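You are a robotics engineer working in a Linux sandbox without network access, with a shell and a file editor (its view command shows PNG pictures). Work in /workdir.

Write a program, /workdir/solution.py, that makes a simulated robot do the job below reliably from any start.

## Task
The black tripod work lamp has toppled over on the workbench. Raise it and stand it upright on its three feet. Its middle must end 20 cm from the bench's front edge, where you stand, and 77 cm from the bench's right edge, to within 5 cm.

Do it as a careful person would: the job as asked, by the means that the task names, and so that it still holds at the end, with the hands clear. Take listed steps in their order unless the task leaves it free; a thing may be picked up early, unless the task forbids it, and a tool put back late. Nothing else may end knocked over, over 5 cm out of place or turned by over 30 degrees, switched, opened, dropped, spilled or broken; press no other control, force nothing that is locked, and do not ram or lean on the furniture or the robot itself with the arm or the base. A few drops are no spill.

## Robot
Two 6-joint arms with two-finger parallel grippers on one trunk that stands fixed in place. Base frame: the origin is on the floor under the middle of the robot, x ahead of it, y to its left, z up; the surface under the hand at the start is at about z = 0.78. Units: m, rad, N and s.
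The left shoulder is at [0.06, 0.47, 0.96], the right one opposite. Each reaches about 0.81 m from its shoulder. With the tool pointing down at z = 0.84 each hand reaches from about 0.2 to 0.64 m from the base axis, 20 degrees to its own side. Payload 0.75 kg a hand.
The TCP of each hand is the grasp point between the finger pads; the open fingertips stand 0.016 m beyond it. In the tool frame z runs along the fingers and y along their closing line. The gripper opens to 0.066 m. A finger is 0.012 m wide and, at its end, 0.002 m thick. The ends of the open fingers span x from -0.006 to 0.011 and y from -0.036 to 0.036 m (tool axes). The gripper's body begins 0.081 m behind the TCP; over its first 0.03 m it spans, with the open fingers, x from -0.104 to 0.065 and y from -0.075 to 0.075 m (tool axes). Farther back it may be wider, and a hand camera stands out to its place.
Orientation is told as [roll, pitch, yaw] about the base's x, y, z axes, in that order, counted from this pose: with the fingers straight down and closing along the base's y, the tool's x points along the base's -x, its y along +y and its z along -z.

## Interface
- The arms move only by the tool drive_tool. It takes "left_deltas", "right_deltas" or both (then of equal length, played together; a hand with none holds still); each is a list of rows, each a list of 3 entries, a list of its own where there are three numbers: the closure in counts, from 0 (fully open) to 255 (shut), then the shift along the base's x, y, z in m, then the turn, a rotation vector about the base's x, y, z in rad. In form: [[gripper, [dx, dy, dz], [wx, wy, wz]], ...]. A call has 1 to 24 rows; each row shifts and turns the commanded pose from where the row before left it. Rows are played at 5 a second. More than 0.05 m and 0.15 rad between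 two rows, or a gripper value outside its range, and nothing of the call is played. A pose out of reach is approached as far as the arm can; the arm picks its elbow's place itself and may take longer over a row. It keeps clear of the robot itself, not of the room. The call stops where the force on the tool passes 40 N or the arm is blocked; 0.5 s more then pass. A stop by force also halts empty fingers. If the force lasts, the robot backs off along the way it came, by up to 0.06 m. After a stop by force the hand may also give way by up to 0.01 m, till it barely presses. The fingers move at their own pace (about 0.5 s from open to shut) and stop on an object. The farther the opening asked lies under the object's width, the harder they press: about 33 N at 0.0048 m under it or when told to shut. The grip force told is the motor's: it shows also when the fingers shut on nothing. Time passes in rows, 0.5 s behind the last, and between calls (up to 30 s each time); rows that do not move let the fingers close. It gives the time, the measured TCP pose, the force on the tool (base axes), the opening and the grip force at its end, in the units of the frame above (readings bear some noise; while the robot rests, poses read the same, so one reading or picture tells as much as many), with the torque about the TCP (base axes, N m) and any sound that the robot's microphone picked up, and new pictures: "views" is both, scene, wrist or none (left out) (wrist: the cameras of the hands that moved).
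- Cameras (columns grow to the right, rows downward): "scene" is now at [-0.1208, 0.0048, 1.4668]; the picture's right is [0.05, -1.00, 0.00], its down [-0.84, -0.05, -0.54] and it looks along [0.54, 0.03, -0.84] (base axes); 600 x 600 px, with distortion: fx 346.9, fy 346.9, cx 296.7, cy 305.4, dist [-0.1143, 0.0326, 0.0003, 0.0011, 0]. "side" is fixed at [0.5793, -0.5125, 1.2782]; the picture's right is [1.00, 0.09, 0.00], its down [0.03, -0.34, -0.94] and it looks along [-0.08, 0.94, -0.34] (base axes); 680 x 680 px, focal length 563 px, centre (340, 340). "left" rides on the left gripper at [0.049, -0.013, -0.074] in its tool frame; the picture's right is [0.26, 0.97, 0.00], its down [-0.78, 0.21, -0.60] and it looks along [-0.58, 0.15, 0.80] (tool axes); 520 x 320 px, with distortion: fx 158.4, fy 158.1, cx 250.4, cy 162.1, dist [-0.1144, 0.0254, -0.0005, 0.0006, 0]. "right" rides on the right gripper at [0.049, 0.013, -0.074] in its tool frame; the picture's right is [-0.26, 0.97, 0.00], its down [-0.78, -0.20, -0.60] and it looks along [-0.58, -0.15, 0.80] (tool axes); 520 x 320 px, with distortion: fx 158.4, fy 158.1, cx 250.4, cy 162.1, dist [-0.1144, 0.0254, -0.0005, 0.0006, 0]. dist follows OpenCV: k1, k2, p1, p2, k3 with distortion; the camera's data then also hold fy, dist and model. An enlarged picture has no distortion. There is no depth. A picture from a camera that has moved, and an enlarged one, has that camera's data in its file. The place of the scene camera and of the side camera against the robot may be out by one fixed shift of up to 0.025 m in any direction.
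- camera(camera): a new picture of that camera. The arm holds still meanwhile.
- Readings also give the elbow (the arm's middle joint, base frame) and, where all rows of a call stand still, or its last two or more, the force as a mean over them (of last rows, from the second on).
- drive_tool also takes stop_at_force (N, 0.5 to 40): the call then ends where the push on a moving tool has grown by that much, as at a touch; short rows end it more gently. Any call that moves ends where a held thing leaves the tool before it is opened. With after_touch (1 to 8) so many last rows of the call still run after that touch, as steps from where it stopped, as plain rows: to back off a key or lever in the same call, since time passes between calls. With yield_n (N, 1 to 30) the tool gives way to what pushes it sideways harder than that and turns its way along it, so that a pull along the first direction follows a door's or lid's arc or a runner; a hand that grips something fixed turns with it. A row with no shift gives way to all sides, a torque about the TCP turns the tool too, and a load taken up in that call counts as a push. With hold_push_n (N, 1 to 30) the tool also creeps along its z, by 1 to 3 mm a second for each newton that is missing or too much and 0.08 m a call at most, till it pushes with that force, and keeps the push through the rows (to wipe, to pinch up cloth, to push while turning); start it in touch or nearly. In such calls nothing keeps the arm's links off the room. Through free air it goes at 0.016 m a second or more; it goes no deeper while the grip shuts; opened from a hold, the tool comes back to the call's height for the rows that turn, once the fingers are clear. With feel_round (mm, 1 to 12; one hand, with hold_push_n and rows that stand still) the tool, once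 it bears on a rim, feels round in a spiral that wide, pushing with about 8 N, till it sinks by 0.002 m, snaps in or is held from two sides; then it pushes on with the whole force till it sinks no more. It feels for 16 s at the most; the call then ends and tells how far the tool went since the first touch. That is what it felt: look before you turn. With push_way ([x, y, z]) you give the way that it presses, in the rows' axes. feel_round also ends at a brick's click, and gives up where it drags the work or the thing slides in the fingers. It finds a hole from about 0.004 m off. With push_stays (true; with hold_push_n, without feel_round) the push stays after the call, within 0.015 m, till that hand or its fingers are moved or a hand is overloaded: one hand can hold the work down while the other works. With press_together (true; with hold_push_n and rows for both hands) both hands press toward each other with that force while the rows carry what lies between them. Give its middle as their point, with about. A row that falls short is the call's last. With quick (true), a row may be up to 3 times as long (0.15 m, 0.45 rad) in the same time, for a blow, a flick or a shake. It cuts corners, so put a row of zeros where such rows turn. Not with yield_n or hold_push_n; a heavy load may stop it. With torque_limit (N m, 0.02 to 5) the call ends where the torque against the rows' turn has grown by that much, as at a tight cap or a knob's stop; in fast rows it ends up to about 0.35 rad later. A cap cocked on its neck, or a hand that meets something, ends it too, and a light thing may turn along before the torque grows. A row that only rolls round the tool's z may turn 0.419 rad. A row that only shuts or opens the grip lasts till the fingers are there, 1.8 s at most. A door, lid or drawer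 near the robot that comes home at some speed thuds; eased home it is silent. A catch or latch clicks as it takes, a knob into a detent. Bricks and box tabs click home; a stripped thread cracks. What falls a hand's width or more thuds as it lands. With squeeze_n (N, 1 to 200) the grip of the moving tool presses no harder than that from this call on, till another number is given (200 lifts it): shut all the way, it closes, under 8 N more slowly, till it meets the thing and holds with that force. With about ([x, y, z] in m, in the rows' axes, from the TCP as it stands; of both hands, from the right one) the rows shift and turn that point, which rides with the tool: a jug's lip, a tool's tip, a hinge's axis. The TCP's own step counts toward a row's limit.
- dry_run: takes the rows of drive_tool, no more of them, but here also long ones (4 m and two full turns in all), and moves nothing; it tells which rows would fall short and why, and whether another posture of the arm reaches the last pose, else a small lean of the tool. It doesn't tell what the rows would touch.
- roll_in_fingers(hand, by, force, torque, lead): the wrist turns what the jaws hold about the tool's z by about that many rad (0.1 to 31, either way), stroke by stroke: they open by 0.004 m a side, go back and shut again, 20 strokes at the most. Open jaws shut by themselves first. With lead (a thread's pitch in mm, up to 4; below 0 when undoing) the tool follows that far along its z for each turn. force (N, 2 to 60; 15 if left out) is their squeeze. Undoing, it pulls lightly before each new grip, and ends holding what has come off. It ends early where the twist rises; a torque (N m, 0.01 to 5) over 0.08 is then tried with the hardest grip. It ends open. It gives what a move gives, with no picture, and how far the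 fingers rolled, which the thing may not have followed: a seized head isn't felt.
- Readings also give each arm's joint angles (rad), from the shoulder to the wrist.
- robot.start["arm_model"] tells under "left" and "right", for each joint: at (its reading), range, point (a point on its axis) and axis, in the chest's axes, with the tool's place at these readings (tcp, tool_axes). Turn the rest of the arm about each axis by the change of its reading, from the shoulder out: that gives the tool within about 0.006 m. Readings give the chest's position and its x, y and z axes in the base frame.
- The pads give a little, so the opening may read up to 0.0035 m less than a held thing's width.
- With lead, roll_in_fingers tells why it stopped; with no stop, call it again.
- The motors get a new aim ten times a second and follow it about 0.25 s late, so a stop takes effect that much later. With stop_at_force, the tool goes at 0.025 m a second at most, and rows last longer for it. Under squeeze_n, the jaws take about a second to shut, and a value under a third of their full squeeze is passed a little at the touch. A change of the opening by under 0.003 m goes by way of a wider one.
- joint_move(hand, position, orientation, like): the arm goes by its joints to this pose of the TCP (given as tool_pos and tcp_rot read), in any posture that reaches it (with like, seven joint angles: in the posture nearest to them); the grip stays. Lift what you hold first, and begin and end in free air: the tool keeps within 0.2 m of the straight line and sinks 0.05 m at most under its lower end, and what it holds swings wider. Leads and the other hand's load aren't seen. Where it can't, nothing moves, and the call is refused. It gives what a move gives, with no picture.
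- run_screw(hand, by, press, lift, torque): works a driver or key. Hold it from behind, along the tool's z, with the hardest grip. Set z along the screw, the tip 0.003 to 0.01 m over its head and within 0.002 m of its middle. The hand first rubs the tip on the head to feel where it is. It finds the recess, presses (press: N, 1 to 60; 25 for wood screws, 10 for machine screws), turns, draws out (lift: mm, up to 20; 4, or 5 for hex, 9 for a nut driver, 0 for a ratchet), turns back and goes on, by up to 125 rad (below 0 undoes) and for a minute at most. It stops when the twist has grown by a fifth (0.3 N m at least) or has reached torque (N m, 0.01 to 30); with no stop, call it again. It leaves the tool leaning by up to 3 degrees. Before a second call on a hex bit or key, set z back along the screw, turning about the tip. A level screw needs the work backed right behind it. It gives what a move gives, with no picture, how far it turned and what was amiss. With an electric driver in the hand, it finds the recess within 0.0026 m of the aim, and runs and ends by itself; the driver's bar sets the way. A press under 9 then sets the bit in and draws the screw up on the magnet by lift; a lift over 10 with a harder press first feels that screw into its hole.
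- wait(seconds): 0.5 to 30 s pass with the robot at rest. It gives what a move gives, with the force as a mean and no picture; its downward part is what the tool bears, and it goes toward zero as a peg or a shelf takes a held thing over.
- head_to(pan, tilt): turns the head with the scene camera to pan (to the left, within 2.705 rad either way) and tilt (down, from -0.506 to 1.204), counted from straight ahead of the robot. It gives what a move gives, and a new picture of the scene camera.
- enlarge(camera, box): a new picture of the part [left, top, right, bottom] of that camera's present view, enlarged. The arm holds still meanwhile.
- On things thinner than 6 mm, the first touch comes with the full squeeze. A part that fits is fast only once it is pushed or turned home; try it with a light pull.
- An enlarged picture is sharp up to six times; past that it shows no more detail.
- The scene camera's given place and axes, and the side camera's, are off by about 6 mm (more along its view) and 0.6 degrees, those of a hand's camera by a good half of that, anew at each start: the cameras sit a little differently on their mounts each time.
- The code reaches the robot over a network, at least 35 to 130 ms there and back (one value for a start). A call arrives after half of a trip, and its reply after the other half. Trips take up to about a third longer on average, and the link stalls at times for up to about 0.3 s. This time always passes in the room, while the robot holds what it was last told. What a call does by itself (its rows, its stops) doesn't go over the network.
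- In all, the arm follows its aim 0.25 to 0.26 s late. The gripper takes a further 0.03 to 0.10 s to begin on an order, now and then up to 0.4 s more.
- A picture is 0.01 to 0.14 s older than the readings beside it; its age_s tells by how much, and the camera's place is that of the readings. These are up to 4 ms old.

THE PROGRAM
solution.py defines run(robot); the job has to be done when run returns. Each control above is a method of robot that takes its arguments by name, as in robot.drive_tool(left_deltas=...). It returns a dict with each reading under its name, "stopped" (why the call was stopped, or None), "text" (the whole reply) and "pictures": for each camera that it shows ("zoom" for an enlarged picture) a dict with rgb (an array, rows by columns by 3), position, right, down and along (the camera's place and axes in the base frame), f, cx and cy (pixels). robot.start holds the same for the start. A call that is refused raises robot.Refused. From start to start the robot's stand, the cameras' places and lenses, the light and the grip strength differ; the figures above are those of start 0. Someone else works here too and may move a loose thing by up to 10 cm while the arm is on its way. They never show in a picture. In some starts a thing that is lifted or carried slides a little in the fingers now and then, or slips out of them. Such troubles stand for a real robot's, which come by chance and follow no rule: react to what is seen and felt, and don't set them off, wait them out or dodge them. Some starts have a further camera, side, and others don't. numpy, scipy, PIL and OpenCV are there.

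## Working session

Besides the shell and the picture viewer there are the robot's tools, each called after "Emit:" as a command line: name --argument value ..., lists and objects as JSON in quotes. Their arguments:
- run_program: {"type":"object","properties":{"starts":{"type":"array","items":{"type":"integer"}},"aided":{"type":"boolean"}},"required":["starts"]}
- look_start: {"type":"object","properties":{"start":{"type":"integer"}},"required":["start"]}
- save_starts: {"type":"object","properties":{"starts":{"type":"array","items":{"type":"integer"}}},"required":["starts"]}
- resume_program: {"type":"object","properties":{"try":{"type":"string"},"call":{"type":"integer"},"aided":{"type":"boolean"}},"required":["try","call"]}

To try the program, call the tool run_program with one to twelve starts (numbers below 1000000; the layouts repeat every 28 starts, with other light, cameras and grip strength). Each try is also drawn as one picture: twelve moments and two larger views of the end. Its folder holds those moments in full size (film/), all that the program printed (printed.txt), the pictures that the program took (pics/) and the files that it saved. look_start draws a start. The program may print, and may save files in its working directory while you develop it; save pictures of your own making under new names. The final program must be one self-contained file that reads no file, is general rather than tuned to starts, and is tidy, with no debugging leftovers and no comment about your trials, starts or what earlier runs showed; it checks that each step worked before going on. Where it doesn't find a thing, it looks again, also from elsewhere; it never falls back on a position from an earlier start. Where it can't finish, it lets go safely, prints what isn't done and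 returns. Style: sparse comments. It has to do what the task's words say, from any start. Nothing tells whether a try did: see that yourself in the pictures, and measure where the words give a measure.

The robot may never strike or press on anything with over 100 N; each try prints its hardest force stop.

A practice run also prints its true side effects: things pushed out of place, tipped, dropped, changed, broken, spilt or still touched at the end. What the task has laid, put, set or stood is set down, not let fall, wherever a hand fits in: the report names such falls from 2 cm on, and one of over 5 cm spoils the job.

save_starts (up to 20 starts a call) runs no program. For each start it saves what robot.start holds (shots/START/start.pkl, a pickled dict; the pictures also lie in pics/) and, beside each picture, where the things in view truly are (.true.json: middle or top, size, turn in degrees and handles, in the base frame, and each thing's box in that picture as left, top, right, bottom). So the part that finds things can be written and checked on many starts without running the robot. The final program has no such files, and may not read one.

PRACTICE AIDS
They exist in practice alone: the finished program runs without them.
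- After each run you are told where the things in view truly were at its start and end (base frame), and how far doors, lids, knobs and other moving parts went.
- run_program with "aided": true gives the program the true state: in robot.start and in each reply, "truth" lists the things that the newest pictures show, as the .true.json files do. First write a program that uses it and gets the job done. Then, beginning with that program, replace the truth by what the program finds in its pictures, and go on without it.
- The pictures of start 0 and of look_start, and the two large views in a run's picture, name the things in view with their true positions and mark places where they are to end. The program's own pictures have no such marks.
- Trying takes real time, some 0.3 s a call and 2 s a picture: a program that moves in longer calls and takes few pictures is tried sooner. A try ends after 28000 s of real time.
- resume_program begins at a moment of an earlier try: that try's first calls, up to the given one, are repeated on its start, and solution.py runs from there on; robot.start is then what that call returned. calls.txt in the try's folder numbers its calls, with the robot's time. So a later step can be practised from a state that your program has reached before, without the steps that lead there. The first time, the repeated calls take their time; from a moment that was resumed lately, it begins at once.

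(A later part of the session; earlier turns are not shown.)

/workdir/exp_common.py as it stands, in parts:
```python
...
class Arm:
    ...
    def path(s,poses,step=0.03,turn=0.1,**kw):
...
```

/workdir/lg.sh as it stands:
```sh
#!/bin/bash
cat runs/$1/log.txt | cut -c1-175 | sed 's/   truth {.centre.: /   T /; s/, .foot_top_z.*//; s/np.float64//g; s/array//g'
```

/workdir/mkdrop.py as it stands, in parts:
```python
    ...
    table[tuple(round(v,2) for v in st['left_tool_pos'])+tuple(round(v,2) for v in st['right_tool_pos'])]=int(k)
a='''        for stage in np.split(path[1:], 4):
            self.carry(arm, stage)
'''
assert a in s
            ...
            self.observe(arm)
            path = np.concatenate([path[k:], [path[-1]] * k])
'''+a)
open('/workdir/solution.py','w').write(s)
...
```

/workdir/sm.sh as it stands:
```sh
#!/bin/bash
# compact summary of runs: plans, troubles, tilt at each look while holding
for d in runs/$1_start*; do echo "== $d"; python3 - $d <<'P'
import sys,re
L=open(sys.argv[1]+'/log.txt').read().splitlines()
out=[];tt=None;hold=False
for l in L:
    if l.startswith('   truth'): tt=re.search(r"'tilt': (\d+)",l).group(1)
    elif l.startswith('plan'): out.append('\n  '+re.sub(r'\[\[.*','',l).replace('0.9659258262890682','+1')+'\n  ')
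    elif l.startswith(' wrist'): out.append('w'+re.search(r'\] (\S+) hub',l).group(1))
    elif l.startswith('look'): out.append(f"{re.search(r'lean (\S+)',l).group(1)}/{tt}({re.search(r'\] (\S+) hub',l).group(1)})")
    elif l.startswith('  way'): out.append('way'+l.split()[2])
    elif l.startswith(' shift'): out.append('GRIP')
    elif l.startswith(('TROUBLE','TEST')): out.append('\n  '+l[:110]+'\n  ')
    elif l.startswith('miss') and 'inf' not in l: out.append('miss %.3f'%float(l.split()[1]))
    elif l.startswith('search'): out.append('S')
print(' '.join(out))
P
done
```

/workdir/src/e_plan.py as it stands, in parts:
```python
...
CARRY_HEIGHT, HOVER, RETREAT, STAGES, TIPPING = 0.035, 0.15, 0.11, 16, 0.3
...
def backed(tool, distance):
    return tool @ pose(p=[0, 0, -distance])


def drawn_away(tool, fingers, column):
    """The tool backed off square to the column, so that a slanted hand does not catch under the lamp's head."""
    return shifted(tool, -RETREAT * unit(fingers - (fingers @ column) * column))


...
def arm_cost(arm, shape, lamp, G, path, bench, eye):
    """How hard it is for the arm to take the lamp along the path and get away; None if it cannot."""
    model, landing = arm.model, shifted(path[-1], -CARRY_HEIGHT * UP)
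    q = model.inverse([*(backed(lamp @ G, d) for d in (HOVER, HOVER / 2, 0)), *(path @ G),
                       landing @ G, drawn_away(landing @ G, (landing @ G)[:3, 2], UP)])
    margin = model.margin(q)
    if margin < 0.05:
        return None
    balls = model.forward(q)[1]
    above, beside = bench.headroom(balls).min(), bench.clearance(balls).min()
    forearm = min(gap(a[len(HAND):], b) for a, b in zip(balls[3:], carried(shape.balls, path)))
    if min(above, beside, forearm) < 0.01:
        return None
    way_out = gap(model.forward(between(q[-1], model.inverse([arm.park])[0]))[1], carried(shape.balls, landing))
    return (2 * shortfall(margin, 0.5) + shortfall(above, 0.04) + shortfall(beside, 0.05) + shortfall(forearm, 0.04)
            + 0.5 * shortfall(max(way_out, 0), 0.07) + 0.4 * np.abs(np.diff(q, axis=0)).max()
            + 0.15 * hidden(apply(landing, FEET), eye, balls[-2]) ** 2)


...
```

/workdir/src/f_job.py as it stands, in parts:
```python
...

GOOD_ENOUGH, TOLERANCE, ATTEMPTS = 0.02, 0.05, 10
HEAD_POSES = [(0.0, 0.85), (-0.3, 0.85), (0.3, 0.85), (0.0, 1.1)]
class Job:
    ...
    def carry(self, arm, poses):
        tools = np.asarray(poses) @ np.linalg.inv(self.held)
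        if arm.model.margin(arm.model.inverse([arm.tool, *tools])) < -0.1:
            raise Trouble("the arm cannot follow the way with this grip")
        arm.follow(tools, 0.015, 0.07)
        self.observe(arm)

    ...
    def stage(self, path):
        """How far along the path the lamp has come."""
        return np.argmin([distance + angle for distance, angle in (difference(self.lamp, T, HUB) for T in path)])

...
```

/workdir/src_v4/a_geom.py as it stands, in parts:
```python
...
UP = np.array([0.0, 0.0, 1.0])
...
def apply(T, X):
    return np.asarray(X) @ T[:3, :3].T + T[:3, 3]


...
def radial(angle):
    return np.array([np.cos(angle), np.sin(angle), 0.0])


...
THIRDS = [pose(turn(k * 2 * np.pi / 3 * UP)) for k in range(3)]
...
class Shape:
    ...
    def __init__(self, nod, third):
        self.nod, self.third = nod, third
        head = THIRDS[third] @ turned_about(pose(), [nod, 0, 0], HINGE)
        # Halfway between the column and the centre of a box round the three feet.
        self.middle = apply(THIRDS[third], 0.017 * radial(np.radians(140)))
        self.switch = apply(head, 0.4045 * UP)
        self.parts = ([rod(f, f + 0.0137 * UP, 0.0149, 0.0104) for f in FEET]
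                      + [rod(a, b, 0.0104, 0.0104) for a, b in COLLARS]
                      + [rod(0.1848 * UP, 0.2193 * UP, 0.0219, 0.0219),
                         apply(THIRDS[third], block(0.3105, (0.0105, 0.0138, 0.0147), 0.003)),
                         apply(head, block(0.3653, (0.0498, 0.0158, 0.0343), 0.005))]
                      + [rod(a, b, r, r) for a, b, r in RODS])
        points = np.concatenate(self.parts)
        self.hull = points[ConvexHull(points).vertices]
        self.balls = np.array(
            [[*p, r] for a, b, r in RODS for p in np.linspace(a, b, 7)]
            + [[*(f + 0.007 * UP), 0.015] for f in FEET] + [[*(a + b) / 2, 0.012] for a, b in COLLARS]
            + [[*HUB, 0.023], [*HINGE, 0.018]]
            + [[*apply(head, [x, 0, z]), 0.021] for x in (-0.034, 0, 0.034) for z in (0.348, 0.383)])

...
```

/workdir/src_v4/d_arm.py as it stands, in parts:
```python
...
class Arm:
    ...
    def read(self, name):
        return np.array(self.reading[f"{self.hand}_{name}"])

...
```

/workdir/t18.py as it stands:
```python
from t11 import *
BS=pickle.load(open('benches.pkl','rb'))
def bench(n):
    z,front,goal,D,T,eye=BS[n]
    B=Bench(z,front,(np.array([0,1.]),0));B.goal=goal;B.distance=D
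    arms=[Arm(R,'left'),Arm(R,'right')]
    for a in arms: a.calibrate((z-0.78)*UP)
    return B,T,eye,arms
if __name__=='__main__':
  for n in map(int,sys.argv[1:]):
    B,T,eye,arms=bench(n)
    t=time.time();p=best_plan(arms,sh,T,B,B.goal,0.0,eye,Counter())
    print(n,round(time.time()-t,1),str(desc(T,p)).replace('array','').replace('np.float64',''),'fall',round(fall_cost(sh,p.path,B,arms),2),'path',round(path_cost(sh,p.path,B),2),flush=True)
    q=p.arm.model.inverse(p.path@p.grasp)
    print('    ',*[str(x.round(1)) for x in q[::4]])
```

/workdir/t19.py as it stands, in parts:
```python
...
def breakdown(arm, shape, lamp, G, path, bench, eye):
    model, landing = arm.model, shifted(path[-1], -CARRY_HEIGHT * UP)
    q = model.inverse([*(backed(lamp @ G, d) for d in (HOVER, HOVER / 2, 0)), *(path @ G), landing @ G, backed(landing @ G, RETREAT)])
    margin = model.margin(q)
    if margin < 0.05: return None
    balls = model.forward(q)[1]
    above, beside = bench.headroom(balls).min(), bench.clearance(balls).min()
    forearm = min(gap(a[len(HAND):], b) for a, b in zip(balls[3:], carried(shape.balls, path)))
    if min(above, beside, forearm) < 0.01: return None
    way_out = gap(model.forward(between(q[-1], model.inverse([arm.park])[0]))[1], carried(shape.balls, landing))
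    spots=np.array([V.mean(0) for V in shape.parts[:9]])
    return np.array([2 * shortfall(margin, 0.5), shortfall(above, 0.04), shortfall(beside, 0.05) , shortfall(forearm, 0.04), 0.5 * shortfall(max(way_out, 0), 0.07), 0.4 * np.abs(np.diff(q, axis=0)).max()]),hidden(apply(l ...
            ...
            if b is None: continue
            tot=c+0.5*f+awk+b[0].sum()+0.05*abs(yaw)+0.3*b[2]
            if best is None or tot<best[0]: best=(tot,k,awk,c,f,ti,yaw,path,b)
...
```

```bash
cd /workdir && python3 - <<'E'
s=open('t19.py').read()
s=s.replace("backed(landing @ G, RETREAT)","drawn_away(landing @ G, (landing @ G)[:3, 2], UP)").replace("tot=c+0.5*f+awk+b[0].sum()+0.05*abs(yaw)+0.3*b[2]","tot=c+f+awk+b[0].sum()+0.05*abs(yaw)+0.15*b[1]**2").replace("[:6]:","[:9]:")
open('t19.py','w').write(s)
E
(python3 t19.py 12 19 > o1.txt 2>&1 & python3 t19.py 20 21 > o2.txt 2>&1; wait; cat o1.txt o2.txt | cut -c1-230)
```

```text
start 12
1.18 g57 pitch -15 x1 awk 0.27 path 0.00 fall 0.01 T0 yaw -10 [ 0.35 -0.5  -0.79] [ 0.81  0.53 -0.26] [0.09 0.06 0.   0.   0.5  0.09] (np.int64(1), np.int64(5)) [(74, 70), (49, 68), (24, 65)]
1.31 g58 pitch -15 x1 awk 0.34 path 0.00 fall 0.12 T0 yaw -20 [ 0.24 -0.48 -0.85] [ 0.83  0.5  -0.26] [0.03 0.06 0.   0.   0.5  0.09] (np.int64(1), np.int64(5)) [(74, 68), (49, 63), (24, 58)]
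1.45 g146 pitch 15 x1 awk 0.27 path 0.11 fall 0.00 T1 yaw -30 [ 0.91 -0.07 -0.41] [ 0.88 -0.39  0.26] [0.28 0.18 0.   0.   0.29 0.14] (np.int64(1), np.int64(3)) [(63, 73), (28, 64)]
1.52 g145 pitch 15 x1 awk 0.28 path 0.00 fall 0.02 T1 yaw -20 [ 0.95 -0.06 -0.29] [ 0.9  -0.36  0.26] [0.1  0.4  0.   0.   0.42 0.13] (np.int64(1), np.int64(3)) [(63, 73), (28, 67)]
1.54 g56 pitch -15 x1 awk 0.27 path 0.00 fall 0.01 T0 yaw -10 [ 0.45 -0.53 -0.72] [ 0.87  0.42 -0.26] [0.42 0.06 0.   0.   0.5  0.12] (np.int64(1), np.int64(5)) [(74, 70), (49, 68), (24, 65)]
1.64 g4 pitch 0 x-1 awk 0.25 path 0.00 fall 0.01 T0 yaw -10 [ 0.44 -0.27 -0.86] [ 0.83  0.55 -0.  ] [0.62 0.01 0.   0.   0.5  0.1 ] (np.int64(1), np.int64(5)) [(74, 70), (49, 68), (24, 65)]
1.82 g59 pitch -15 x1 awk 0.56 path 0.00 fall 0.12 T0 yaw -20 [ 0.12 -0.45 -0.88] [ 0.76  0.6  -0.26] [0.33 0.06 0.   0.   0.5  0.09] (np.int64(1), np.int64(5)) [(74, 68), (49, 63), (24, 58)]
1.91 g147 pitch 15 x1 awk 0.27 path 0.31 fall 0.08 T1 yaw -40 [ 0.85 -0.07 -0.52] [ 0.86 -0.43  0.26] [0.63 0.1  0.   0.   0.18 0.15] (np.int64(1), np.int64(2)) [(63, 73), (28, 61)]
2.06 g151 pitch -30 x1 awk 1.22 path 0.00 fall 0.01 T0 yaw -10 [ 0.23 -0.71 -0.67] [ 0.72  0.48 -0.5 ] [0.08 0.   0.   0.   0.5  0.09] (np.int64(1), np.int64(5)) [(74, 70), (49, 68), (24, 65)]
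start 19
1.28 g146 pitch 15 x1 awk 0.27 path 0.10 fall 0.00 T1 yaw -30 [ 0.91 -0.06 -0.4 ] [ 0.88 -0.4   0.26] [0.01 0.15 0.   0.   0.45 0.12] (np.int64(1), np.int64(3)) [(62, 72), (27, 64)]
1.50 g147 pitch 15 x1 awk 0.27 path 0.30 fall 0.04 T1 yaw -40 [ 0.85 -0.06 -0.52] [ 0.86 -0.44  0.26] [0.17 0.08 0.   0.   0.33 0.13] (np.int64(1), np.int64(2)) [(62, 72), (27, 61)]
1.62 g57 pitch -15 x1 awk 0.27 path 0.00 fall 0.00 T0 yaw -10 [ 0.35 -0.49 -0.8 ] [ 0.81  0.53 -0.26] [0.51 0.06 0.   0.   0.5  0.12] (np.int64(1), np.int64(5)) [(73, 70), (48, 67), (24, 65)]
1.69 g145 pitch 15 x1 awk 0.28 path 0.10 fall 0.00 T1 yaw -30 [ 0.96 -0.06 -0.28] [ 0.82 -0.51  0.26] [0.21 0.36 0.   0.   0.42 0.13] (np.int64(1), np.int64(3)) [(62, 72), (27, 64)]
1.82 g58 pitch -15 x1 awk 0.34 path 0.00 fall 0.06 T0 yaw -20 [ 0.24 -0.47 -0.85] [ 0.83  0.49 -0.26] [0.16 0.06 0.   0.   0.5  0.09] (np.int64(2), np.int64(6)) [(73, 67), (48, 62), (24, 57)]
1.84 g148 pitch 15 x1 awk 0.27 path 0.30 fall 0.04 T1 yaw -40 [ 0.78 -0.06 -0.62] [ 0.91 -0.32  0.26] [0.51 0.06 0.   0.   0.34 0.13] (np.int64(1), np.int64(2)) [(62, 72), (27, 61)]
1.96 g105 pitch -15 x1 awk 0.27 path 0.12 fall 0.96 T3 yaw -130 [ 0.7  -0.55 -0.45] [-0.44 -0.86 -0.26] [0.23 0.07 0.   0.   0.   0.19] (np.int64(0), np.int64(0)) [(97, 18), (62, -35), (17, -57)]
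2.01 g51 pitch 0 x1 awk 0.00 path 0.51 fall 0.20 T1 yaw -50 [ 0.81 -0.32 -0.5 ] [ 0.8 -0.6  0. ] [0.78 0.08 0.   0.   0.03 0.23] (np.int64(1), np.int64(2)) [(62, 72), (27, 58)]
2.20 g56 pitch -15 x1 awk 0.27 path 0.00 fall 0.00 T0 yaw -10 [ 0.45 -0.52 -0.73] [ 0.87  0.42 -0.26] [1.03 0.06 0.   0.   0.5  0.17] (np.int64(1), np.int64(5)) [(73, 70), (48, 67), (24, 65)]
start 20
1.27 g146 pitch 15 x1 awk 0.27 path 0.11 fall 0.00 T1 yaw -30 [ 0.91 -0.07 -0.4 ] [ 0.88 -0.41  0.26] [0.09 0.17 0.   0.   0.3  0.13] (np.int64(1), np.int64(3)) [(62, 72), (27, 64)]
1.39 g57 pitch -15 x1 awk 0.27 path 0.00 fall 0.00 T1 yaw -20 [ 0.35 -0.5  -0.79] [ 0.89  0.37 -0.26] [0.24 0.06 0.   0.   0.5  0.15] (np.int64(1), np.int64(6)) [(62, 72), (27, 67)]
1.48 g58 pitch -15 x1 awk 0.34 path 0.00 fall 0.12 T0 yaw -20 [ 0.24 -0.47 -0.85] [ 0.84  0.48 -0.26] [0.2  0.06 0.   0.   0.5  0.09] (np.int64(1), np.int64(5)) [(73, 67), (48, 62), (24, 57)]
1.64 g147 pitch 15 x1 awk 0.27 path 0.32 fall 0.08 T1 yaw -40 [ 0.86 -0.07 -0.51] [ 0.86 -0.45  0.26] [0.38 0.09 0.   0.   0.19 0.14] (np.int64(1), np.int64(2)) [(62, 72), (27, 61)]
1.83 g56 pitch -15 x1 awk 0.27 path 0.00 fall 0.00 T0 yaw -10 [ 0.46 -0.52 -0.72] [ 0.88  0.41 -0.26] [0.7  0.06 0.   0.   0.5  0.14] (np.int64(1), np.int64(5)) [(73, 70), (48, 67), (24, 65)]
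1.85 g145 pitch 15 x1 awk 0.28 path 0.00 fall 0.00 T1 yaw -20 [ 0.96 -0.06 -0.28] [ 0.89 -0.37  0.26] [0.01 0.39 0.   0.   0.42 0.13] (np.int64(2), np.int64(4)) [(62, 72), (27, 67)]
2.07 g148 pitch 15 x1 awk 0.27 path 0.32 fall 0.08 T1 yaw -40 [ 0.79 -0.06 -0.62] [ 0.91 -0.33  0.26] [0.83 0.07 0.   0.   0.19 0.12] (np.int64(1), np.int64(2)) [(62, 72), (27, 61)]
2.07 g4 pitch 0 x-1 awk 0.25 path 0.32 fall 0.08 T1 yaw -40 [ 0.45 -0.26 -0.86] [ 1.    0.04 -0.  ] [0.7  0.01 0.   0.   0.41 0.13] (np.int64(1), np.int64(4)) [(62, 72), (27, 61)]
2.16 g151 pitch -30 x1 awk 1.22 path 0.00 fall 0.12 T0 yaw -20 [ 0.24 -0.7  -0.67] [ 0.8   0.33 -0.5 ] [0.05 0.   0.   0.   0.5  0.1 ] (np.int64(1), np.int64(5)) [(73, 67), (48, 62), (24, 57)]
start 21
1.45 g146 pitch 15 x1 awk 0.27 path 0.11 fall 0.01 T1 yaw -30 [ 0.92 -0.06 -0.4 ] [ 0.88 -0.4   0.26] [0.13 0.14 0.   0.   0.49 0.13] (np.int64(1), np.int64(2)) [(62, 73), (27, 64)]
1.50 g145 pitch 15 x1 awk 0.28 path 0.00 fall 0.01 T0 yaw -20 [ 0.96 -0.05 -0.28] [ 0.9  -0.36  0.26] [0.06 0.34 0.   0.   0.5  0.14] (np.int64(1), np.int64(3)) [(73, 68), (48, 63), (24, 58)]
1.54 g147 pitch 15 x1 awk 0.27 path 0.31 fall 0.01 T1 yaw -40 [ 0.86 -0.05 -0.51] [ 0.86 -0.43  0.26] [0.21 0.06 0.   0.   0.36 0.13] (np.int64(1), np.int64(2)) [(62, 73), (27, 61)]
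1.56 g57 pitch -15 x1 awk 0.27 path 0.00 fall 0.02 T0 yaw -10 [ 0.36 -0.49 -0.8 ] [ 0.81  0.53 -0.26] [0.44 0.06 0.   0.   0.5  0.11] (np.int64(1), np.int64(5)) [(73, 70), (48, 68), (24, 65)]
1.58 g58 pitch -15 x1 awk 0.34 path 0.31 fall 0.01 T1 yaw -40 [ 0.25 -0.46 -0.85] [ 0.95  0.18 -0.26] [0.06 0.06 0.   0.   0.5  0.12] (np.int64(1), np.int64(5)) [(62, 73), (27, 61)]
1.73 g59 pitch -15 x1 awk 0.56 path 0.00 fall 0.01 T0 yaw -20 [ 0.13 -0.43 -0.89] [ 0.76  0.6  -0.26] [0.33 0.06 0.   0.   0.5  0.1 ] (np.int64(1), np.int64(5)) [(73, 68), (48, 63), (24, 58)]
1.75 g105 pitch -15 x1 awk 0.27 path 0.05 fall 0.96 T3 yaw -120 [ 0.71 -0.55 -0.44] [-0.28 -0.92 -0.26] [0.13 0.06 0.   0.   0.   0.17] (np.int64(0), np.int64(0)) [(97, 23), (61, -26), (17, -46)]
1.96 g148 pitch 15 x1 awk 0.27 path 0.31 fall 0.01 T1 yaw -40 [ 0.79 -0.05 -0.62] [ 0.91 -0.32  0.26] [0.62 0.05 0.   0.   0.38 0.14] (np.int64(1), np.int64(2)) [(62, 73), (27, 61)]
1.99 g152 pitch -30 x1 awk 1.22 path 0.00 fall 0.01 T0 yaw -20 [ 0.15 -0.67 -0.73] [ 0.74  0.44 -0.5 ] [0.   0.   0.   0.   0.5  0.09] (np.int64(1), np.int64(5)) [(73, 68), (48, 63), (24, 58)]
```

Emit:
run_program --starts '[19,20,21,12]' --aided true

```text
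start 19: the program ran to its end; ended at 104 s after 53 calls; force stops 0; side effects: none; picture: runs/020_start19/film.png
truly, at the start (base frame, m): tripod work lamp middle [0.525, 0.194, 0.856], turned 1.0 degrees; bench front edge top [0.33, 0.2, 0.78], turned -90.0 degrees; box of nitrile gloves middle [0.33, -0.28, 0.813], turned -90.0 degrees; brown cordless drill middle [0.586, -0.186, 0.916], turned 25.0 degrees; yellow direction slider middle [0.609, -0.176, 0.951], slid to 0.0 (shut -0.005, open 0.005); drill trigger middle [0.623, -0.169, 0.934], slid to -0.0 (shut 0.0, open 0.008); drill clutch ring middle [0.652, -0.156, 0.978], turned to 60.0 degrees (shut 0.0, open 120.0); drill chuck middle [0.681, -0.142, 0.978], turned to 0.0 degrees (shut 0.0, open 360.0); brown-band battery middle [0.605, -0.177, 0.811], turned 25.0 degrees; work lamp head middle [0.551, 0.396, 0.83], turned to -0.0 degrees (shut 0.0, open 50.0)
truly, at the end (base frame, m): tripod work lamp middle [0.394, 0.11, 0.943], turned -116.0 degrees; bench front edge top [0.33, 0.2, 0.78], turned -90.0 degrees; yellow lamp switch middle [0.37, 0.135, 1.182], turned to -12.0 degrees (shut -12.0, open 12.0); work lamp head middle [0.37, 0.135, 1.145], turned to 0.2 degrees (shut 0.0, open 50.0); box of nitrile gloves middle [0.33, -0.28, 0.813], turned -90.0 degrees; new belt middle [0.525, 0.6, 0.786]
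truly, parts that move: yellow direction slider slides from -5 (shut) to 5 (open) mm: 0 at the start, 0 to 0 on the way, 0 at the end; drill trigger slides from 0 (shut) to 8 (open) mm: -0 at the start, -0 to -0 on the way, -0 at the end; drill clutch ring turns from 0 (shut) to 120 (open) degrees: 60 at the start, 60 to 60 on the way, 60 at the end; drill chuck turns from 0 (shut) to 360 (open) degrees: 0 at the start, 0 to 0 on the way, 0 at the end; work lamp head turns from 0 (shut) to 50 (open) degrees: -0 at the start, -0 to 0.3 on the way, 0.2 at the end; worn bristle barrel turns from 0 (shut) to 360 (open) degrees: -0 at the start, -0 to -0 on the way, -0 at the end; white height cam turns from 0 (shut) to 180 (open) degrees: 0 at the start, 0 to 0 on the way, 0 at the end; east vacuum wheel turns from 0 (shut) to 360 (open) degrees: 0 at the start, 0 to 0 on the way, 0 at the end
Done: the lamp stands 0.4 cm from its place.

start 20: the program ran to its end; ended at 98 s after 52 calls; force stops 0; side effects: none; picture: runs/020_start20/film.png
truly, at the start (base frame, m): tripod work lamp middle [0.575, 0.194, 0.856], turned 1.0 degrees; bench front edge top [0.38, 0.2, 0.78], turned -90.0 degrees; box of nitrile gloves middle [0.38, -0.28, 0.813], turned -90.0 degrees; work lamp head middle [0.601, 0.396, 0.83], turned to -0.0 degrees (shut 0.0, open 50.0); brown cordless drill middle [0.636, -0.186, 0.916], turned 25.0 degrees; yellow direction slider middle [0.659, -0.176, 0.951], slid to 0.0 (shut -0.005, open 0.005); yellow lamp switch middle [0.612, 0.432, 0.825], turned to -12.0 degrees (shut -12.0, open 12.0); drill trigger middle [0.673, -0.169, 0.934], slid to -0.0 (shut 0.0, open 0.008); drill clutch ring middle [0.702, -0.156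, 0.978], turned to 60.0 degrees (shut 0.0, open 120.0)
truly, at the end (base frame, m): tripod work lamp middle [0.451, 0.105, 0.943], turned -116.0 degrees; bench front edge top [0.38, 0.2, 0.78], turned -90.0 degrees; yellow lamp switch middle [0.427, 0.13, 1.182], turned to -12.0 degrees (shut -12.0, open 12.0); work lamp head middle [0.427, 0.13, 1.145], turned to 0.2 degrees (shut 0.0, open 50.0); box of nitrile gloves middle [0.38, -0.28, 0.813], turned -90.0 degrees
truly, parts that move: work lamp head turns from 0 (shut) to 50 (open) degrees: -0 at the start, -0 to 0.2 on the way, 0.2 at the end; yellow direction slider slides from -5 (shut) to 5 (open) mm: 0 at the start, 0 to 0 on the way, 0 at the end; yellow lamp switch turns from -12 (shut) to 12 (open) degrees: -12 at the start, -12 to -12 on the way, -12 at the end; drill trigger slides from 0 (shut) to 8 (open) mm: -0 at the start, -0 to -0 on the way, -0 at the end; drill clutch ring turns from 0 (shut) to 120 (open) degrees: 60 at the start, 60 to 60 on the way, 60 at the end; worn bristle barrel turns from 0 (shut) to 360 (open) degrees: -0 at the start, -0 to -0 on the way, -0 at the end; white height cam turns from 0 (shut) to 180 (open) degrees: 0 at the start, 0 to 0 on the way, 0 at the end; east vacuum wheel turns from 0 (shut) to 360 (open) degrees: 0 at the start, 0 to 0 on the way, 0 at the end
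Done: the lamp stands 0.2 cm from its place.

start 21: the program ran to its end; ended at 101 s after 53 calls; force stops 0; side effects: none; picture: runs/020_start21/film.png
truly, at the start (base frame, m): tripod work lamp middle [0.525, 0.194, 0.856], turned 1.0 degrees; bench front edge top [0.33, 0.2, 0.78], turned -90.0 degrees; box of nitrile gloves middle [0.33, -0.28, 0.813], turned -90.0 degrees; brown cordless drill middle [0.586, -0.186, 0.916], turned 25.0 degrees; drill clutch ring middle [0.652, -0.156, 0.978], turned to 60.0 degrees (shut 0.0, open 120.0); drill chuck middle [0.681, -0.142, 0.978], turned to 0.0 degrees (shut 0.0, open 360.0); work lamp head middle [0.551, 0.396, 0.83], turned to -0.0 degrees (shut 0.0, open 50.0); brown-band battery middle [0.605, -0.177, 0.811], turned 25.0 degrees
truly, at the end (base frame, m): tripod work lamp middle [0.393, 0.113, 0.943], turned -116.0 degrees; bench front edge top [0.33, 0.2, 0.78], turned -90.0 degrees; yellow lamp switch middle [0.369, 0.138, 1.182], turned to -12.0 degrees (shut -12.0, open 12.0); work lamp head middle [0.369, 0.138, 1.145], turned to 0.2 degrees (shut 0.0, open 50.0); box of nitrile gloves middle [0.33, -0.28, 0.813], turned -90.0 degrees; new belt middle [0.525, 0.6, 0.786]
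truly, parts that move: drill clutch ring turns from 0 (shut) to 120 (open) degrees: 60 at the start, 60 to 60 on the way, 60 at the end; drill chuck turns from 0 (shut) to 360 (open) degrees: 0 at the start, 0 to 0 on the way, 0 at the end; work lamp head turns from 0 (shut) to 50 (open) degrees: -0 at the start, -0 to 0.2 on the way, 0.2 at the end; worn bristle barrel turns from 0 (shut) to 360 (open) degrees: -0 at the start, -0 to -0 on the way, -0 at the end; white height cam turns from 0 (shut) to 180 (open) degrees: 0 at the start, 0 to 0 on the way, 0 at the end; east vacuum wheel turns from 0 (shut) to 360 (open) degrees: 0 at the start, 0 to 0 on the way, 0 at the end; drill trigger slides from 0 (shut) to 8 (open) mm: -0 at the start, -0 to -0 on the way, -0 at the end; yellow lamp switch turns from -12 (shut) to 12 (open) degrees: -12 at the start, -12 to -12 on the way, -12 at the end
Done: the lamp stands 0.4 cm from its place.

start 12: the program ran to its end; ended at 145 s after 76 calls; force stops 0; side effects: none; picture: runs/020_start12/film.png
truly, at the start (base frame, m): tripod work lamp middle [0.575, 0.244, 0.856], turned 1.0 degrees; bench front edge top [0.38, 0.25, 0.78], turned -90.0 degrees; box of nitrile gloves middle [0.38, -0.23, 0.813], turned -90.0 degrees; red screw tray middle [0.65, -0.44, 0.79], turned -96.0 degrees; brown cordless drill middle [0.636, -0.136, 0.916], turned 25.0 degrees; yellow direction slider middle [0.659, -0.126, 0.951], slid to 0.0 (shut -0.005, open 0.005)
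truly, at the end (base frame, m): tripod work lamp middle [0.456, 0.149, 0.943], turned -104.0 degrees; bench front edge top [0.38, 0.25, 0.78], turned -90.0 degrees; yellow lamp switch middle [0.427, 0.169, 1.182], turned to -12.0 degrees (shut -12.0, open 12.0); work lamp head middle [0.428, 0.169, 1.145], turned to 0.2 degrees (shut 0.0, open 50.0); box of nitrile gloves middle [0.38, -0.23, 0.813], turned -90.0 degrees
truly, parts that move: yellow direction slider slides from -5 (shut) to 5 (open) mm: 0 at the start, 0 to 0 on the way, 0 at the end; work lamp head turns from 0 (shut) to 50 (open) degrees: -0 at the start, -0 to 0.2 on the way, 0.2 at the end; yellow lamp switch turns from -12 (shut) to 12 (open) degrees: -12 at the start, -12 to -12 on the way, -12 at the end; worn bristle barrel turns from 0 (shut) to 360 (open) degrees: -0 at the start, -0 to -0 on the way, -0 at the end; white height cam turns from 0 (shut) to 180 (open) degrees: 0 at the start, 0 to 0 on the way, 0 at the end; east vacuum wheel turns from 0 (shut) to 360 (open) degrees: 0 at the start, 0 to 0 on the way, 0 at the end; drill trigger slides from 0 (shut) to 8 (open) mm: -0 at the start, -0 to -0 on the way, -0 at the end; drill chuck turns from 0 (shut) to 360 (open) degrees: 0 at the start, 0 to 0 on the way, 0 at the end
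Trying again: the lamp slipped out of the fingers.
Done: the lamp stands 0.3 cm from its place.
```

```bash
cd /workdir && ./sm.sh 020; ./lg.sh 020_start19 | grep -v "   T" | cut -c1-190
```

```text
== runs/020_start12
S 98.7/98(6.9) 
  plan ('left', 57) [0.446 0.159] 0.0 [ 0.35 -0.5  -0.79] +1 [ 0.81  0.53 -0.26] 
   way0.114 98.7/98(6.7) w4.4 w3.1 w2.6 w1.6 w0.9 98.7/98(5.7) 98.7/98(5.2) GRIP 99.0/98(5.5) 
  TROUBLE the lamp slipped out of the fingers
   98.7/98(6.1) way0.098 S 98.7/98(6.3) 
  plan ('left', 57) [0.446 0.159] 0.0 [ 0.26 -0.56 -0.79] +1 [ 0.88  0.39 -0.26] 
   way0.114 98.7/98(6.3) w4.3 w2.9 w2.4 w1.5 w0.8 98.7/98(6.1) 98.7/98(5.5) GRIP 98.7/98(5.5) 98.6/98(4.7) 64.7/64(6.0) 29.5/29(5.5) 2.1/2(3.6) 1.1/2(3.4) 0.5/1(3.8) 0.6/0(3.8) 0.8/0(5.0) way0.092 S 0.8/0(7.5) miss 0.003
== runs/020_start19
S 97.7/98(7.6) 
  plan ('left', 146) [0.389 0.116] 0.0 [ 0.91 -0.06 -0.4 ] +1 [ 0.88 -0.4   0.26] 
   way0.081 97.7/98(7.6) w3.1 w3.9 w2.3 w1.5 w0.8 97.7/98(6.7) 97.7/98(6.6) GRIP 95.7/96(6.8) 89.4/90(6.9) 89.4/90(6.0) 54.8/55(6.2) 20.4/20(5.4) 3.0/3(5.2) 0.5/0(5.5) 0.2/0(5.4) 0.1/0(4.6) 0.1/0(6.3) way0.058 S 0.2/0(7.2) miss 0.004
== runs/020_start20
S 97.9/98(7.1) 
  plan ('left', 146) [0.435 0.123] 0.0 [ 0.91 -0.07 -0.4 ] +1 [ 0.88 -0.41  0.26] 
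   way0.083 97.9/98(7.1) w2.3 w2.8 w2.2 w1.1 97.9/98(6.0) w0.9 97.9/98(6.2) 97.9/98(6.0) GRIP 95.9/96(6.5) 95.4/95(5.9) 55.3/55(6.4) 28.7/29(4.3) 3.2/3(5.0) 1.0/1(4.8) 0.6/1(4.6) 0.3/0(5.2) 0.3/0(6.5) way0.072 S 0.3/0(7.2) miss 0.002
== runs/020_start21
S 97.4/98(7.5) 
  plan ('left', 146) [0.389 0.146] 0.0 [ 0.92 -0.06 -0.4 ] +1 [ 0.88 -0.4   0.26] 
   way0.085 97.4/98(7.6) w3.0 w3.3 w2.3 w1.6 w0.7 97.4/98(6.8) 97.4/98(6.6) GRIP 96.8/97(7.0) 96.2/97(6.5) 62.0/62(6.4) 28.7/29(4.6) 2.3/3(5.2) 2.0/2(4.9) 0.9/1(5.3) 0.5/0(5.3) 0.5/0(6.9) way0.058 S 0.5/0(7.4) miss 0.004
  t 1.8 l [0.326 0.498 1.164] err [-4. -2.  4.] [-0.  0. -0.] lead [ 4.  2. -4.] [ 0. -0.  0.] F [-10.  -2. -12.] w 0.0661 q [-0.1 -0.2  1.5  0.   1.9 -0.1] 
  t 5.0 r [ 0.33  -0.498  1.167] err [-1.  2.  7.] [1. 0. 0.] lead [ 1. -2. -7.] [-1. -0. -0.] F [-10.   1. -13.] w 0.0661 q [-0.1 -0.2  1.5  0.   1.9 -0.1] 
search 7.0 [0.507 0.235 0.865] 98.0
look [1.  0.8 0.8 0.7 1.  1.  1.  0.7 0.6 0. ] 7.6 hub [0.506 0.235 0.866] d [-1. -0.  1.] [-0. -0.  0.] lean 97.7 head 0.0 0 [1.4 0.  0.1] low 0.793
bench 0.7932438911149117 (([9.99999895e-01, 4.59142145e-04]), (0.18933589448474558)) (([-0.00422977,  0.99999105]), (-0.6560616739390437)) [0.389
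miss inf
plan ('left', 146) [0.389 0.116] 0.0 [ 0.91 -0.06 -0.4 ] 0.9659258262890682 [ 0.88 -0.4   0.26] [[0.25, 0.01], [0.54, 0.08], [0.34, 0.29]]
  way 24 0.081 0.35
  t 22.0 l [0.378 0.25  0.925] err [6. 5. 0.] [-1.  0.  0.] lead [-2. -3. -4.] [ 0. -1. -0.] F [ 2. -3.  7.] w 0.0661 q [ 1.   0.1  2.5 -1.9  0.9  1.1] 
look [1.  0.8 0.9 0.7 0.9 1.  1.  0.6 0.7 0. ] 7.6 hub [0.506 0.235 0.866] d [-0. -0.  0.] [ 0. -0. -0.] lean 97.7 head 0.0 0 [ 2.4 -0.2  0.1] low 0.0
 wrist [0.7 1.  0.2 0.5 0.1 0.3 0.4 0.  0.  0. ] 3.1 hub [0.503 0.265 0.861] d [-3. 30. -5.] [ 3.  0. -0.] lean 95.3 head 0.0 0 [ 2.  -0.1  0.1] low -0.016
   off [ 24.  -7. 142.] [-0.  1.  3.]
  t 26.8 l [0.418 0.271 0.893] err [-5.  1. -3.] [ 1.  1. -1.] lead [ 4. -4. -1.] [-0. -1.  1.] F [-8.  6.  4.] w 0.0661 q [ 0.8  0.3  2.5 -2.2  0.9  1.2] 
 wrist [0.6 1.  0.1 0.4 0.3 1.  0.5 0.  0.  0. ] 3.9 hub [0.5   0.263 0.863] d [-2. -2.  2.] [-0.  0.  1.] lean 95.4 head 0.0 0 [ 1.7 -0.   0.1] low -0.015
   off [-1.  7. 91.] [-0.  1. -1.]
  t 29.3 l [0.46  0.266 0.88 ] err [-3.  1.  0.] [-0. -0. -0.] lead [ 6. -5. -1.] [-0. -1.  1.] F [-9.  6.  6.] w 0.0661 q [ 0.7  0.4  2.3 -2.2  0.8  1.2] 
 wrist [0.  1.  0.  0.4 0.1 0.4 0.5 0.  0.  0. ] 2.3 hub [0.5   0.261 0.863] d [ 0. -2.  0.] [0. 0. 0.] lean 95.5 head 0.0 0 [ 1.5 -0.   0. ] low -0.015
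   off [-3.  2. 48.] [0. 0. 0.]
  t 31.6 l [0.49  0.263 0.867] err [ 0.  0. -1.] [-0. -0. -0.] lead [ 6. -5. -0.] [-0. -1.  1.] F [-10.   6.   6.] w 0.0661 q [ 0.7  0.4  2.2 -2.3  0.8  1.2] 
 wrist [0.  0.6 0.  0.2 0.  0.1 0.6 0.  0.  0. ] 1.5 hub [0.5   0.26  0.864] d [-0. -0.  1.] [-0.  0.  0.] lean 95.6 head 0.0 0 [ 1.2 -0.   0. ] low -0.014
   off [-1.  1. 14.] [ 0.  0. -0.]
  t 33.7 l [0.504 0.261 0.861] err [ 1. -1. -2.] [0. 0. 0.] lead [ 5. -4.  2.] [-0. -1.  1.] F [-9.  6.  5.] w 0.0661 q [ 0.7  0.5  2.2 -2.3  0.8  1.2] 
 wrist [0.  0.  0.  0.  0.  0.  0.8 0.  0.  0. ] 0.8 hub [0.5   0.26  0.864] d [-0. -1.  1.] [ 0. -2.  0.] lean 94.5 head 0.0 0 [ 1.1 -0.   0. ] low -0.014
look [1.  0.8 0.9 0.7 0.9 1.  0.4 0.4 0.6 0. ] 6.7 hub [0.506 0.235 0.866] d [-0. -0.  0.] [0. 0. 0.] lean 97.7 head 0.0 0 [ 2.  -0.1 -0.1] low 0.0
   off [ 1.  1. -2.] [-0. -0.  0.]
  t 39.7 l [0.508 0.26  0.864] err [ 3. -0.  3.] [ 0. -1. -0.] lead [ 2. -4. -1.] [-0. -1.  1.] F [-4.  4.  4.] w 0.0427 q [ 0.7  0.5  2.2 -2.3  0.8  1.2] 
look [1.  0.8 0.9 0.8 1.  1.  0.2 0.4 0.6 0. ] 6.6 hub [0.506 0.235 0.866] d [ 0.  0. -0.] [-0.  0.  0.] lean 97.7 head 0.0 0 [ 2.7 -0.2 -0.1] low 0.0
 shift [ 0.0014 -0.0245  0.0143]
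  t 42.4 l [0.505 0.237 0.875] err [ -4.   1. -30.] [2. 3. 0.] lead [ 6. -5. 28.] [-2. -4.  1.] F [  8.  -7. -19.] w 0.0427 q [ 0.7  0.4  2.2 -2.2  0.7  1. ] 
look [1.  0.7 1.  0.5 0.9 1.  0.3 0.7 0.7 0. ] 6.8 hub [0.502 0.236 0.877] d [0. 0. 1.] [ 1. -2.  3.] lean 95.7 head 0.0 0 [ 3.8 -0.1 -0. ] low 0.0
  t 45.4 l [0.503 0.237 0.91 ] err [-2.  0. -5.] [ 0.  1. -0.] lead [ 8. -5. 33.] [-2. -4.  1.] F [ -1.   0. -18.] w 0.0422 q [ 0.7  0.3  2.2 -2.1  0.6  0.9] 
look [0.9 0.9 0.9 0.4 1.  1.  0.4 0.7 0.7 0. ] 6.9 hub [0.503 0.236 0.911] d [ 2. -1. -2.] [ 6. -0. 10.] lean 89.4 head 0.0 0 [4.6 0.4 0.6] low 0.007
  t 48.5 l [0.504 0.237 0.944] err [ 1. -1.  1.] [-0. -0. -0.] lead [ 7. -5. 32.] [-2. -4.  1.] F [ -1.  -1. -18.] w 0.0422 q [ 0.7  0.2  2.1 -1.9  0.6  0.7] 
look [0.9 0.9 1.  0.4 1.  1.  0.  0.2 0.7 0. ] 6.0 hub [0.504 0.235 0.945] d [0. 0. 1.] [ 0. -0.  0.] lean 89.4 head 0.0 0 [4.8 0.3 0.6] low 0.042
  t 53.6 l [0.456 0.185 1.029] err [ 6. -3.  0.] [-0.  1. -2.] lead [ 0. -1. 32.] [-3. -4.  0.] F [  1.  -0. -17.] w 0.0422 q [ 0.9  0.1  2.1 -1.7  0.8 -0.2] 
look [1.  1.  0.9 1.  1.  0.7 0.  0.  0.5 0. ] 6.2 hub [0.454 0.186 1.025] d [-1.  3. -4.] [-0. -1.  0.] lean 54.8 head 0.0 0 [4.6 0.1 0.4] low 0.032
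  t 58.3 l [0.404 0.145 1.073] err [ 1. -0. 18.] [-2. -0. -2.] lead [-0. -1. 14.] [-1. -3. -1.] F [ 4. -6. -4.] w 0.0412 q [ 1.1  0.   2.2 -1.8  1.  -0.6] 
look [1.  0.8 1.  1.  0.4 0.  0.1 0.  0.2 0.8] 5.4 hub [0.401 0.15  1.062] d [-3.  1. -8.] [-0. -2.  2.] lean 20.4 head 0.0 0 [5.  0.7 1. ] low 0.036
  t 62.0 l [0.378 0.118 1.038] err [-0. -1. -2.] [ 1.  0. -1.] lead [-0.  0. 16.] [-2. -2. -1.] F [  2. -10.  -8.] w 0.0408 q [ 1.2  0.1  2.3 -2.1  1.1 -0.7] 
look [1.  1.  0.  1.  0.5 0.  0.2 0.5 0.1 0.8] 5.2 hub [0.375 0.127 1.024] d [-3.  1. -4.] [-1. -3.  0.] lean 3.0 head 0.0 0 [5.7 1.4 1.8] low 0.024
  t 64.6 l [0.38  0.118 1.037] err [ 0. -1. -7.] [ 1.  1. -0.] lead [-0.  1. 22.] [-3. -3. -1.] F [  6. -16. -14.] w 0.0408 q [ 1.1  0.1  2.3 -2.2  0.9 -0.6] 
look [1.  1.  0.5 1.  0.6 0.  0.3 0.3 0.1 0.8] 5.5 hub [0.376 0.127 1.024] d [-1. -0. -0.] [-0. -1.  0.] lean 0.5 head 0.0 0 [6.  2.  2.5] low 0.027
  t 67.3 l [0.381 0.119 1.037] err [-0.  0.  4.] [-0.  0.  0.] lead [-0.  1. 19.] [-3. -3. -1.] F [  3. -10. -11.] w 0.0408 q [ 1.1  0.   2.3 -2.2  0.9 -0.6] 
look [1.  1.  0.6 1.  0.5 0.  0.3 0.1 0.1 0.8] 5.4 hub [0.376 0.128 1.024] d [-1. -0.  0.] [-0. -0.  0.] lean 0.2 head 0.0 0 [6.1 2.6 3.1] low 0.028
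  t 70.5 l [0.38  0.12  1.029] err [-0.  2. 12.] [-2. -1.  0.] lead [ 0. -1.  7.] [-1. -2. -1.] F [ 1. -2.  1.] w 0.0408 q [ 1.1  0.1  2.3 -2.3  1.  -0.5] 
  t 71.5 l [0.381 0.12  1.022] err [ 0. -1.  1.] [ 0. -0. -0.] lead [ 0. -1.  6.] [-1. -2. -1.] F [ 1. -2.  2.] w 0.0408 q [ 1.1  0.1  2.3 -2.3  1.  -0.5] 
  t 72.5 l [0.381 0.119 1.016] err [ 0. -1.  1.] [-0. -0. -0.] lead [-0.  0.  5.] [-1. -2. -1.] F [ 2. -3.  4.] w 0.0408 q [ 1.1  0.1  2.3 -2.3  1.  -0.5] 
  t 73.5 l [0.379 0.118 1.014] err [-2. -1.  5.] [ 0. -1. -0.] lead [2. 2. 0.] [-1. -1. -0.] F [ 3. -4.  6.] w 0.0408 q [ 1.1  0.1  2.3 -2.3  1.  -0.5] 
  t 74.6 l [0.378 0.118 1.009] err [-1.  0.  2.] [ 0. -0. -0.] lead [ 2.  1. -2.] [-2. -0.  0.] F [ 0. -3.  8.] w 0.0408 q [ 1.1  0.2  2.4 -2.3  1.  -0.5] 
  t 75.6 l [0.378 0.118 1.009] err [ 0. -0.  7.] [-1. -1.  0.] lead [ 2.  2. -9.] [-1.  1.  0.] F [ 1. -3. 11.] w 0.0408 q [ 1.1  0.2  2.4 -2.4  1.1 -0.5] 
  t 76.6 l [0.379 0.118 1.008] err [ 0. -0.  7.] [-1. -1.  0.] lead [  2.   2. -15.] [-0.  1. -0.] F [-0. -3. 15.] w 0.0408 q [ 1.1  0.2  2.4 -2.4  1.1 -0.4] 
  t 77.6 l [0.378 0.118 1.008] err [-0.  0. -0.] [ 1.  0. -0.] lead [0. 0. 0.] [-1. -0.  0.] F [ 4. -2. -2.] w 0.0413 q [ 1.1  0.2  2.4 -2.4  1.1 -0.4] 
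look [ 1.   1.   0.   1.   0.6  0.   0.2  0.1 -0.1  0.8] 4.6 hub [0.374 0.126 0.995] d [-1. -0.  1.] [ 2.  4. -0.] lean 0.1 head 0.0 0 [6.  2.9 3.4] low -0.0
  t 80.3 l [0.378 0.118 1.008] err [0. 0. 0.] [ 0.  0. -0.] lead [ 0. -0.  0.] [-0. -0.  0.] F [ 6. -6. -2.] w 0.0409 q [ 1.1  0.2  2.4 -2.4  1.1 -0.5] 
  t 81.9 l [0.379 0.12  1.004] err [ 0.  2. -4.] [1. 1. 1.] lead [-0. -2.  4.] [-1. -1. -1.] F [ 4. -5.  0.] w 0.066 q [ 1.1  0.2  2.4 -2.3  1.1 -0.5] 
  t 84.5 l [0.278 0.159 1.007] err [ 0. -3. -2.] [ 1. -0. -0.] lead [-0.  0.  6.] [-2. -1. -0.] F [  4. -11.  -8.] w 0.066 q [ 1.4  0.   2.6 -2.1  1.3 -0.5] 
look [ 1.   1.   0.   1.   0.7  1.   0.8  0.1 -0.   0.8] 6.3 hub [0.374 0.126 0.995] d [ 0.  0. -0.] [ 0.  0. -0.] lean 0.1 head 0.0 0 [6.  3.1 3.6] low -0.0
  way 47 0.058 0.83
  t 92.2 l [0.152 0.276 1.422] err [-180. -200.  248.] [  68. -118.  -26.] lead [ 4.  5. -2.] [-1.  0.  0.] F [-5. -8.  4.] w 0.066 q [ 1.9 -0.6  2.1 -2.4  1.8  0.3] 
  t 97.6 l [0.299 0.397 1.211] err [-33. -79.  36.] [ 26. -38.   2.] lead [ 2. -1.  0.] [-0.  0.  1.] F [ -5.   4. -12.] w 0.066 q [ 0.8 -0.6  1.8 -0.8  1.7  0.7] 
  t 100.6 l [0.329 0.475 1.179] err [-3. -1.  4.] [0. 2. 1.] lead [2. 1. 1.] [ 0. -0. -0.] F [-10.  -1. -13.] w 0.066 q [-0.1 -0.2  1.5 -0.   1.9 -0.1] 
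search 5.6 [0.373 0.126 0.996] 0.0
look [1.  1.  0.9 1.  0.7 1.  0.8 0.1 0.  0.8] 7.2 hub [0.374 0.126 0.996] d [ 0. -0. -0.] [-0.  0. -0.] lean 0.2 head 0.0 0 [6.  3.3 3.8] low 0.0
miss 0.003923789410991258
```

View /workdir/runs/020_start19/film.png

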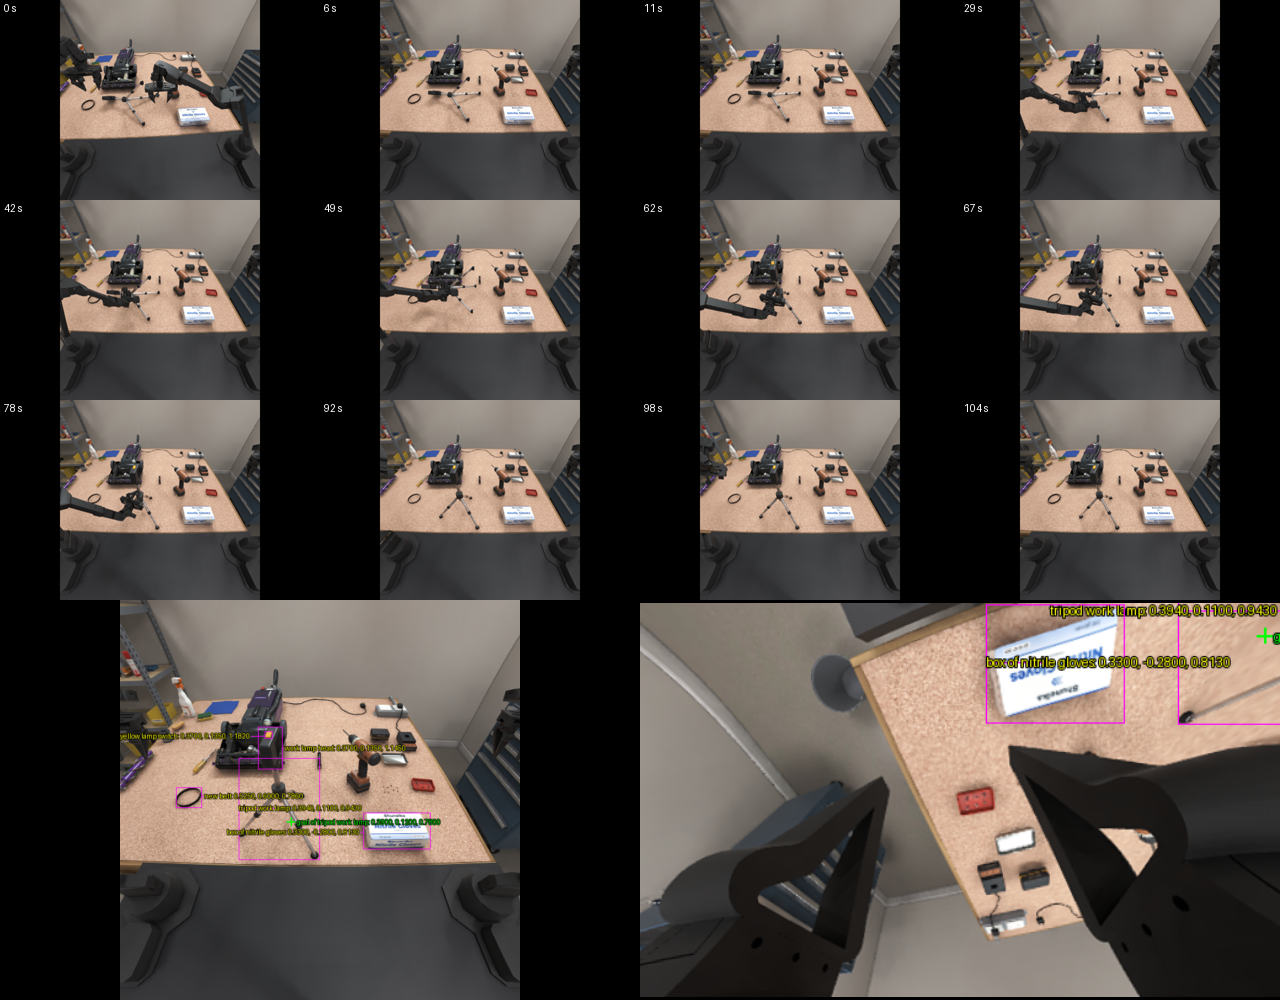

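```bash
cd /workdir && python3 - <<'E'
p='src/a_geom.py'; s=open(p).read()
s=s.replace('''        # Halfway between the column and the centre of a box round the three feet.
        self.middle = apply(THIRDS[third], 0.017 * radial(np.radians(140)))''','''        # Between the column and the centre of a box round the three feet.
        self.middle = apply(THIRDS[third], 0.022 * radial(np.radians(140)))''')
open(p,'w').write(s)
p='src/f_job.py'; s=open(p).read()
s=s.replace("GOOD_ENOUGH, TOLERANCE, ATTEMPTS = 0.02, 0.05, 10","GOOD_ENOUGH, TOLERANCE, ATTEMPTS = 0.018, 0.05, 10")
open(p,'w').write(s)
s=open('mkdrop.py').read()
s=s.replace("""a='''        for stage in np.split(path[1:], 4):
            self.carry(arm, stage)
'''""","""a='''        for first in range(self.stage(path) + 1, len(path), 4):
'''""").replace("""            path = np.concatenate([path[k:], [path[-1]] * k])
""","")
open('mkdrop.py','w').write(s)
E
python3 mkdrop.py 24:4 25:6 26:8 27:9 28:10 29:12
```

```text
{(0.32, 0.27, 1.11, 0.29, -0.03, 1.05): 4, (0.33, 0.26, 1.11, 0.29, -0.0, 1.05): 6, (0.33, 0.3, 1.12, 0.29, -0.01, 1.05): 8, (0.28, 0.21, 1.14, 0.29, -0.03, 1.05): 9, (0.28, 0.31, 1.17, 0.29, -0.03, 1.05): 10, (0.42, 0.37, 1.08, 0.29, -0.0, 1.05): 12}
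```

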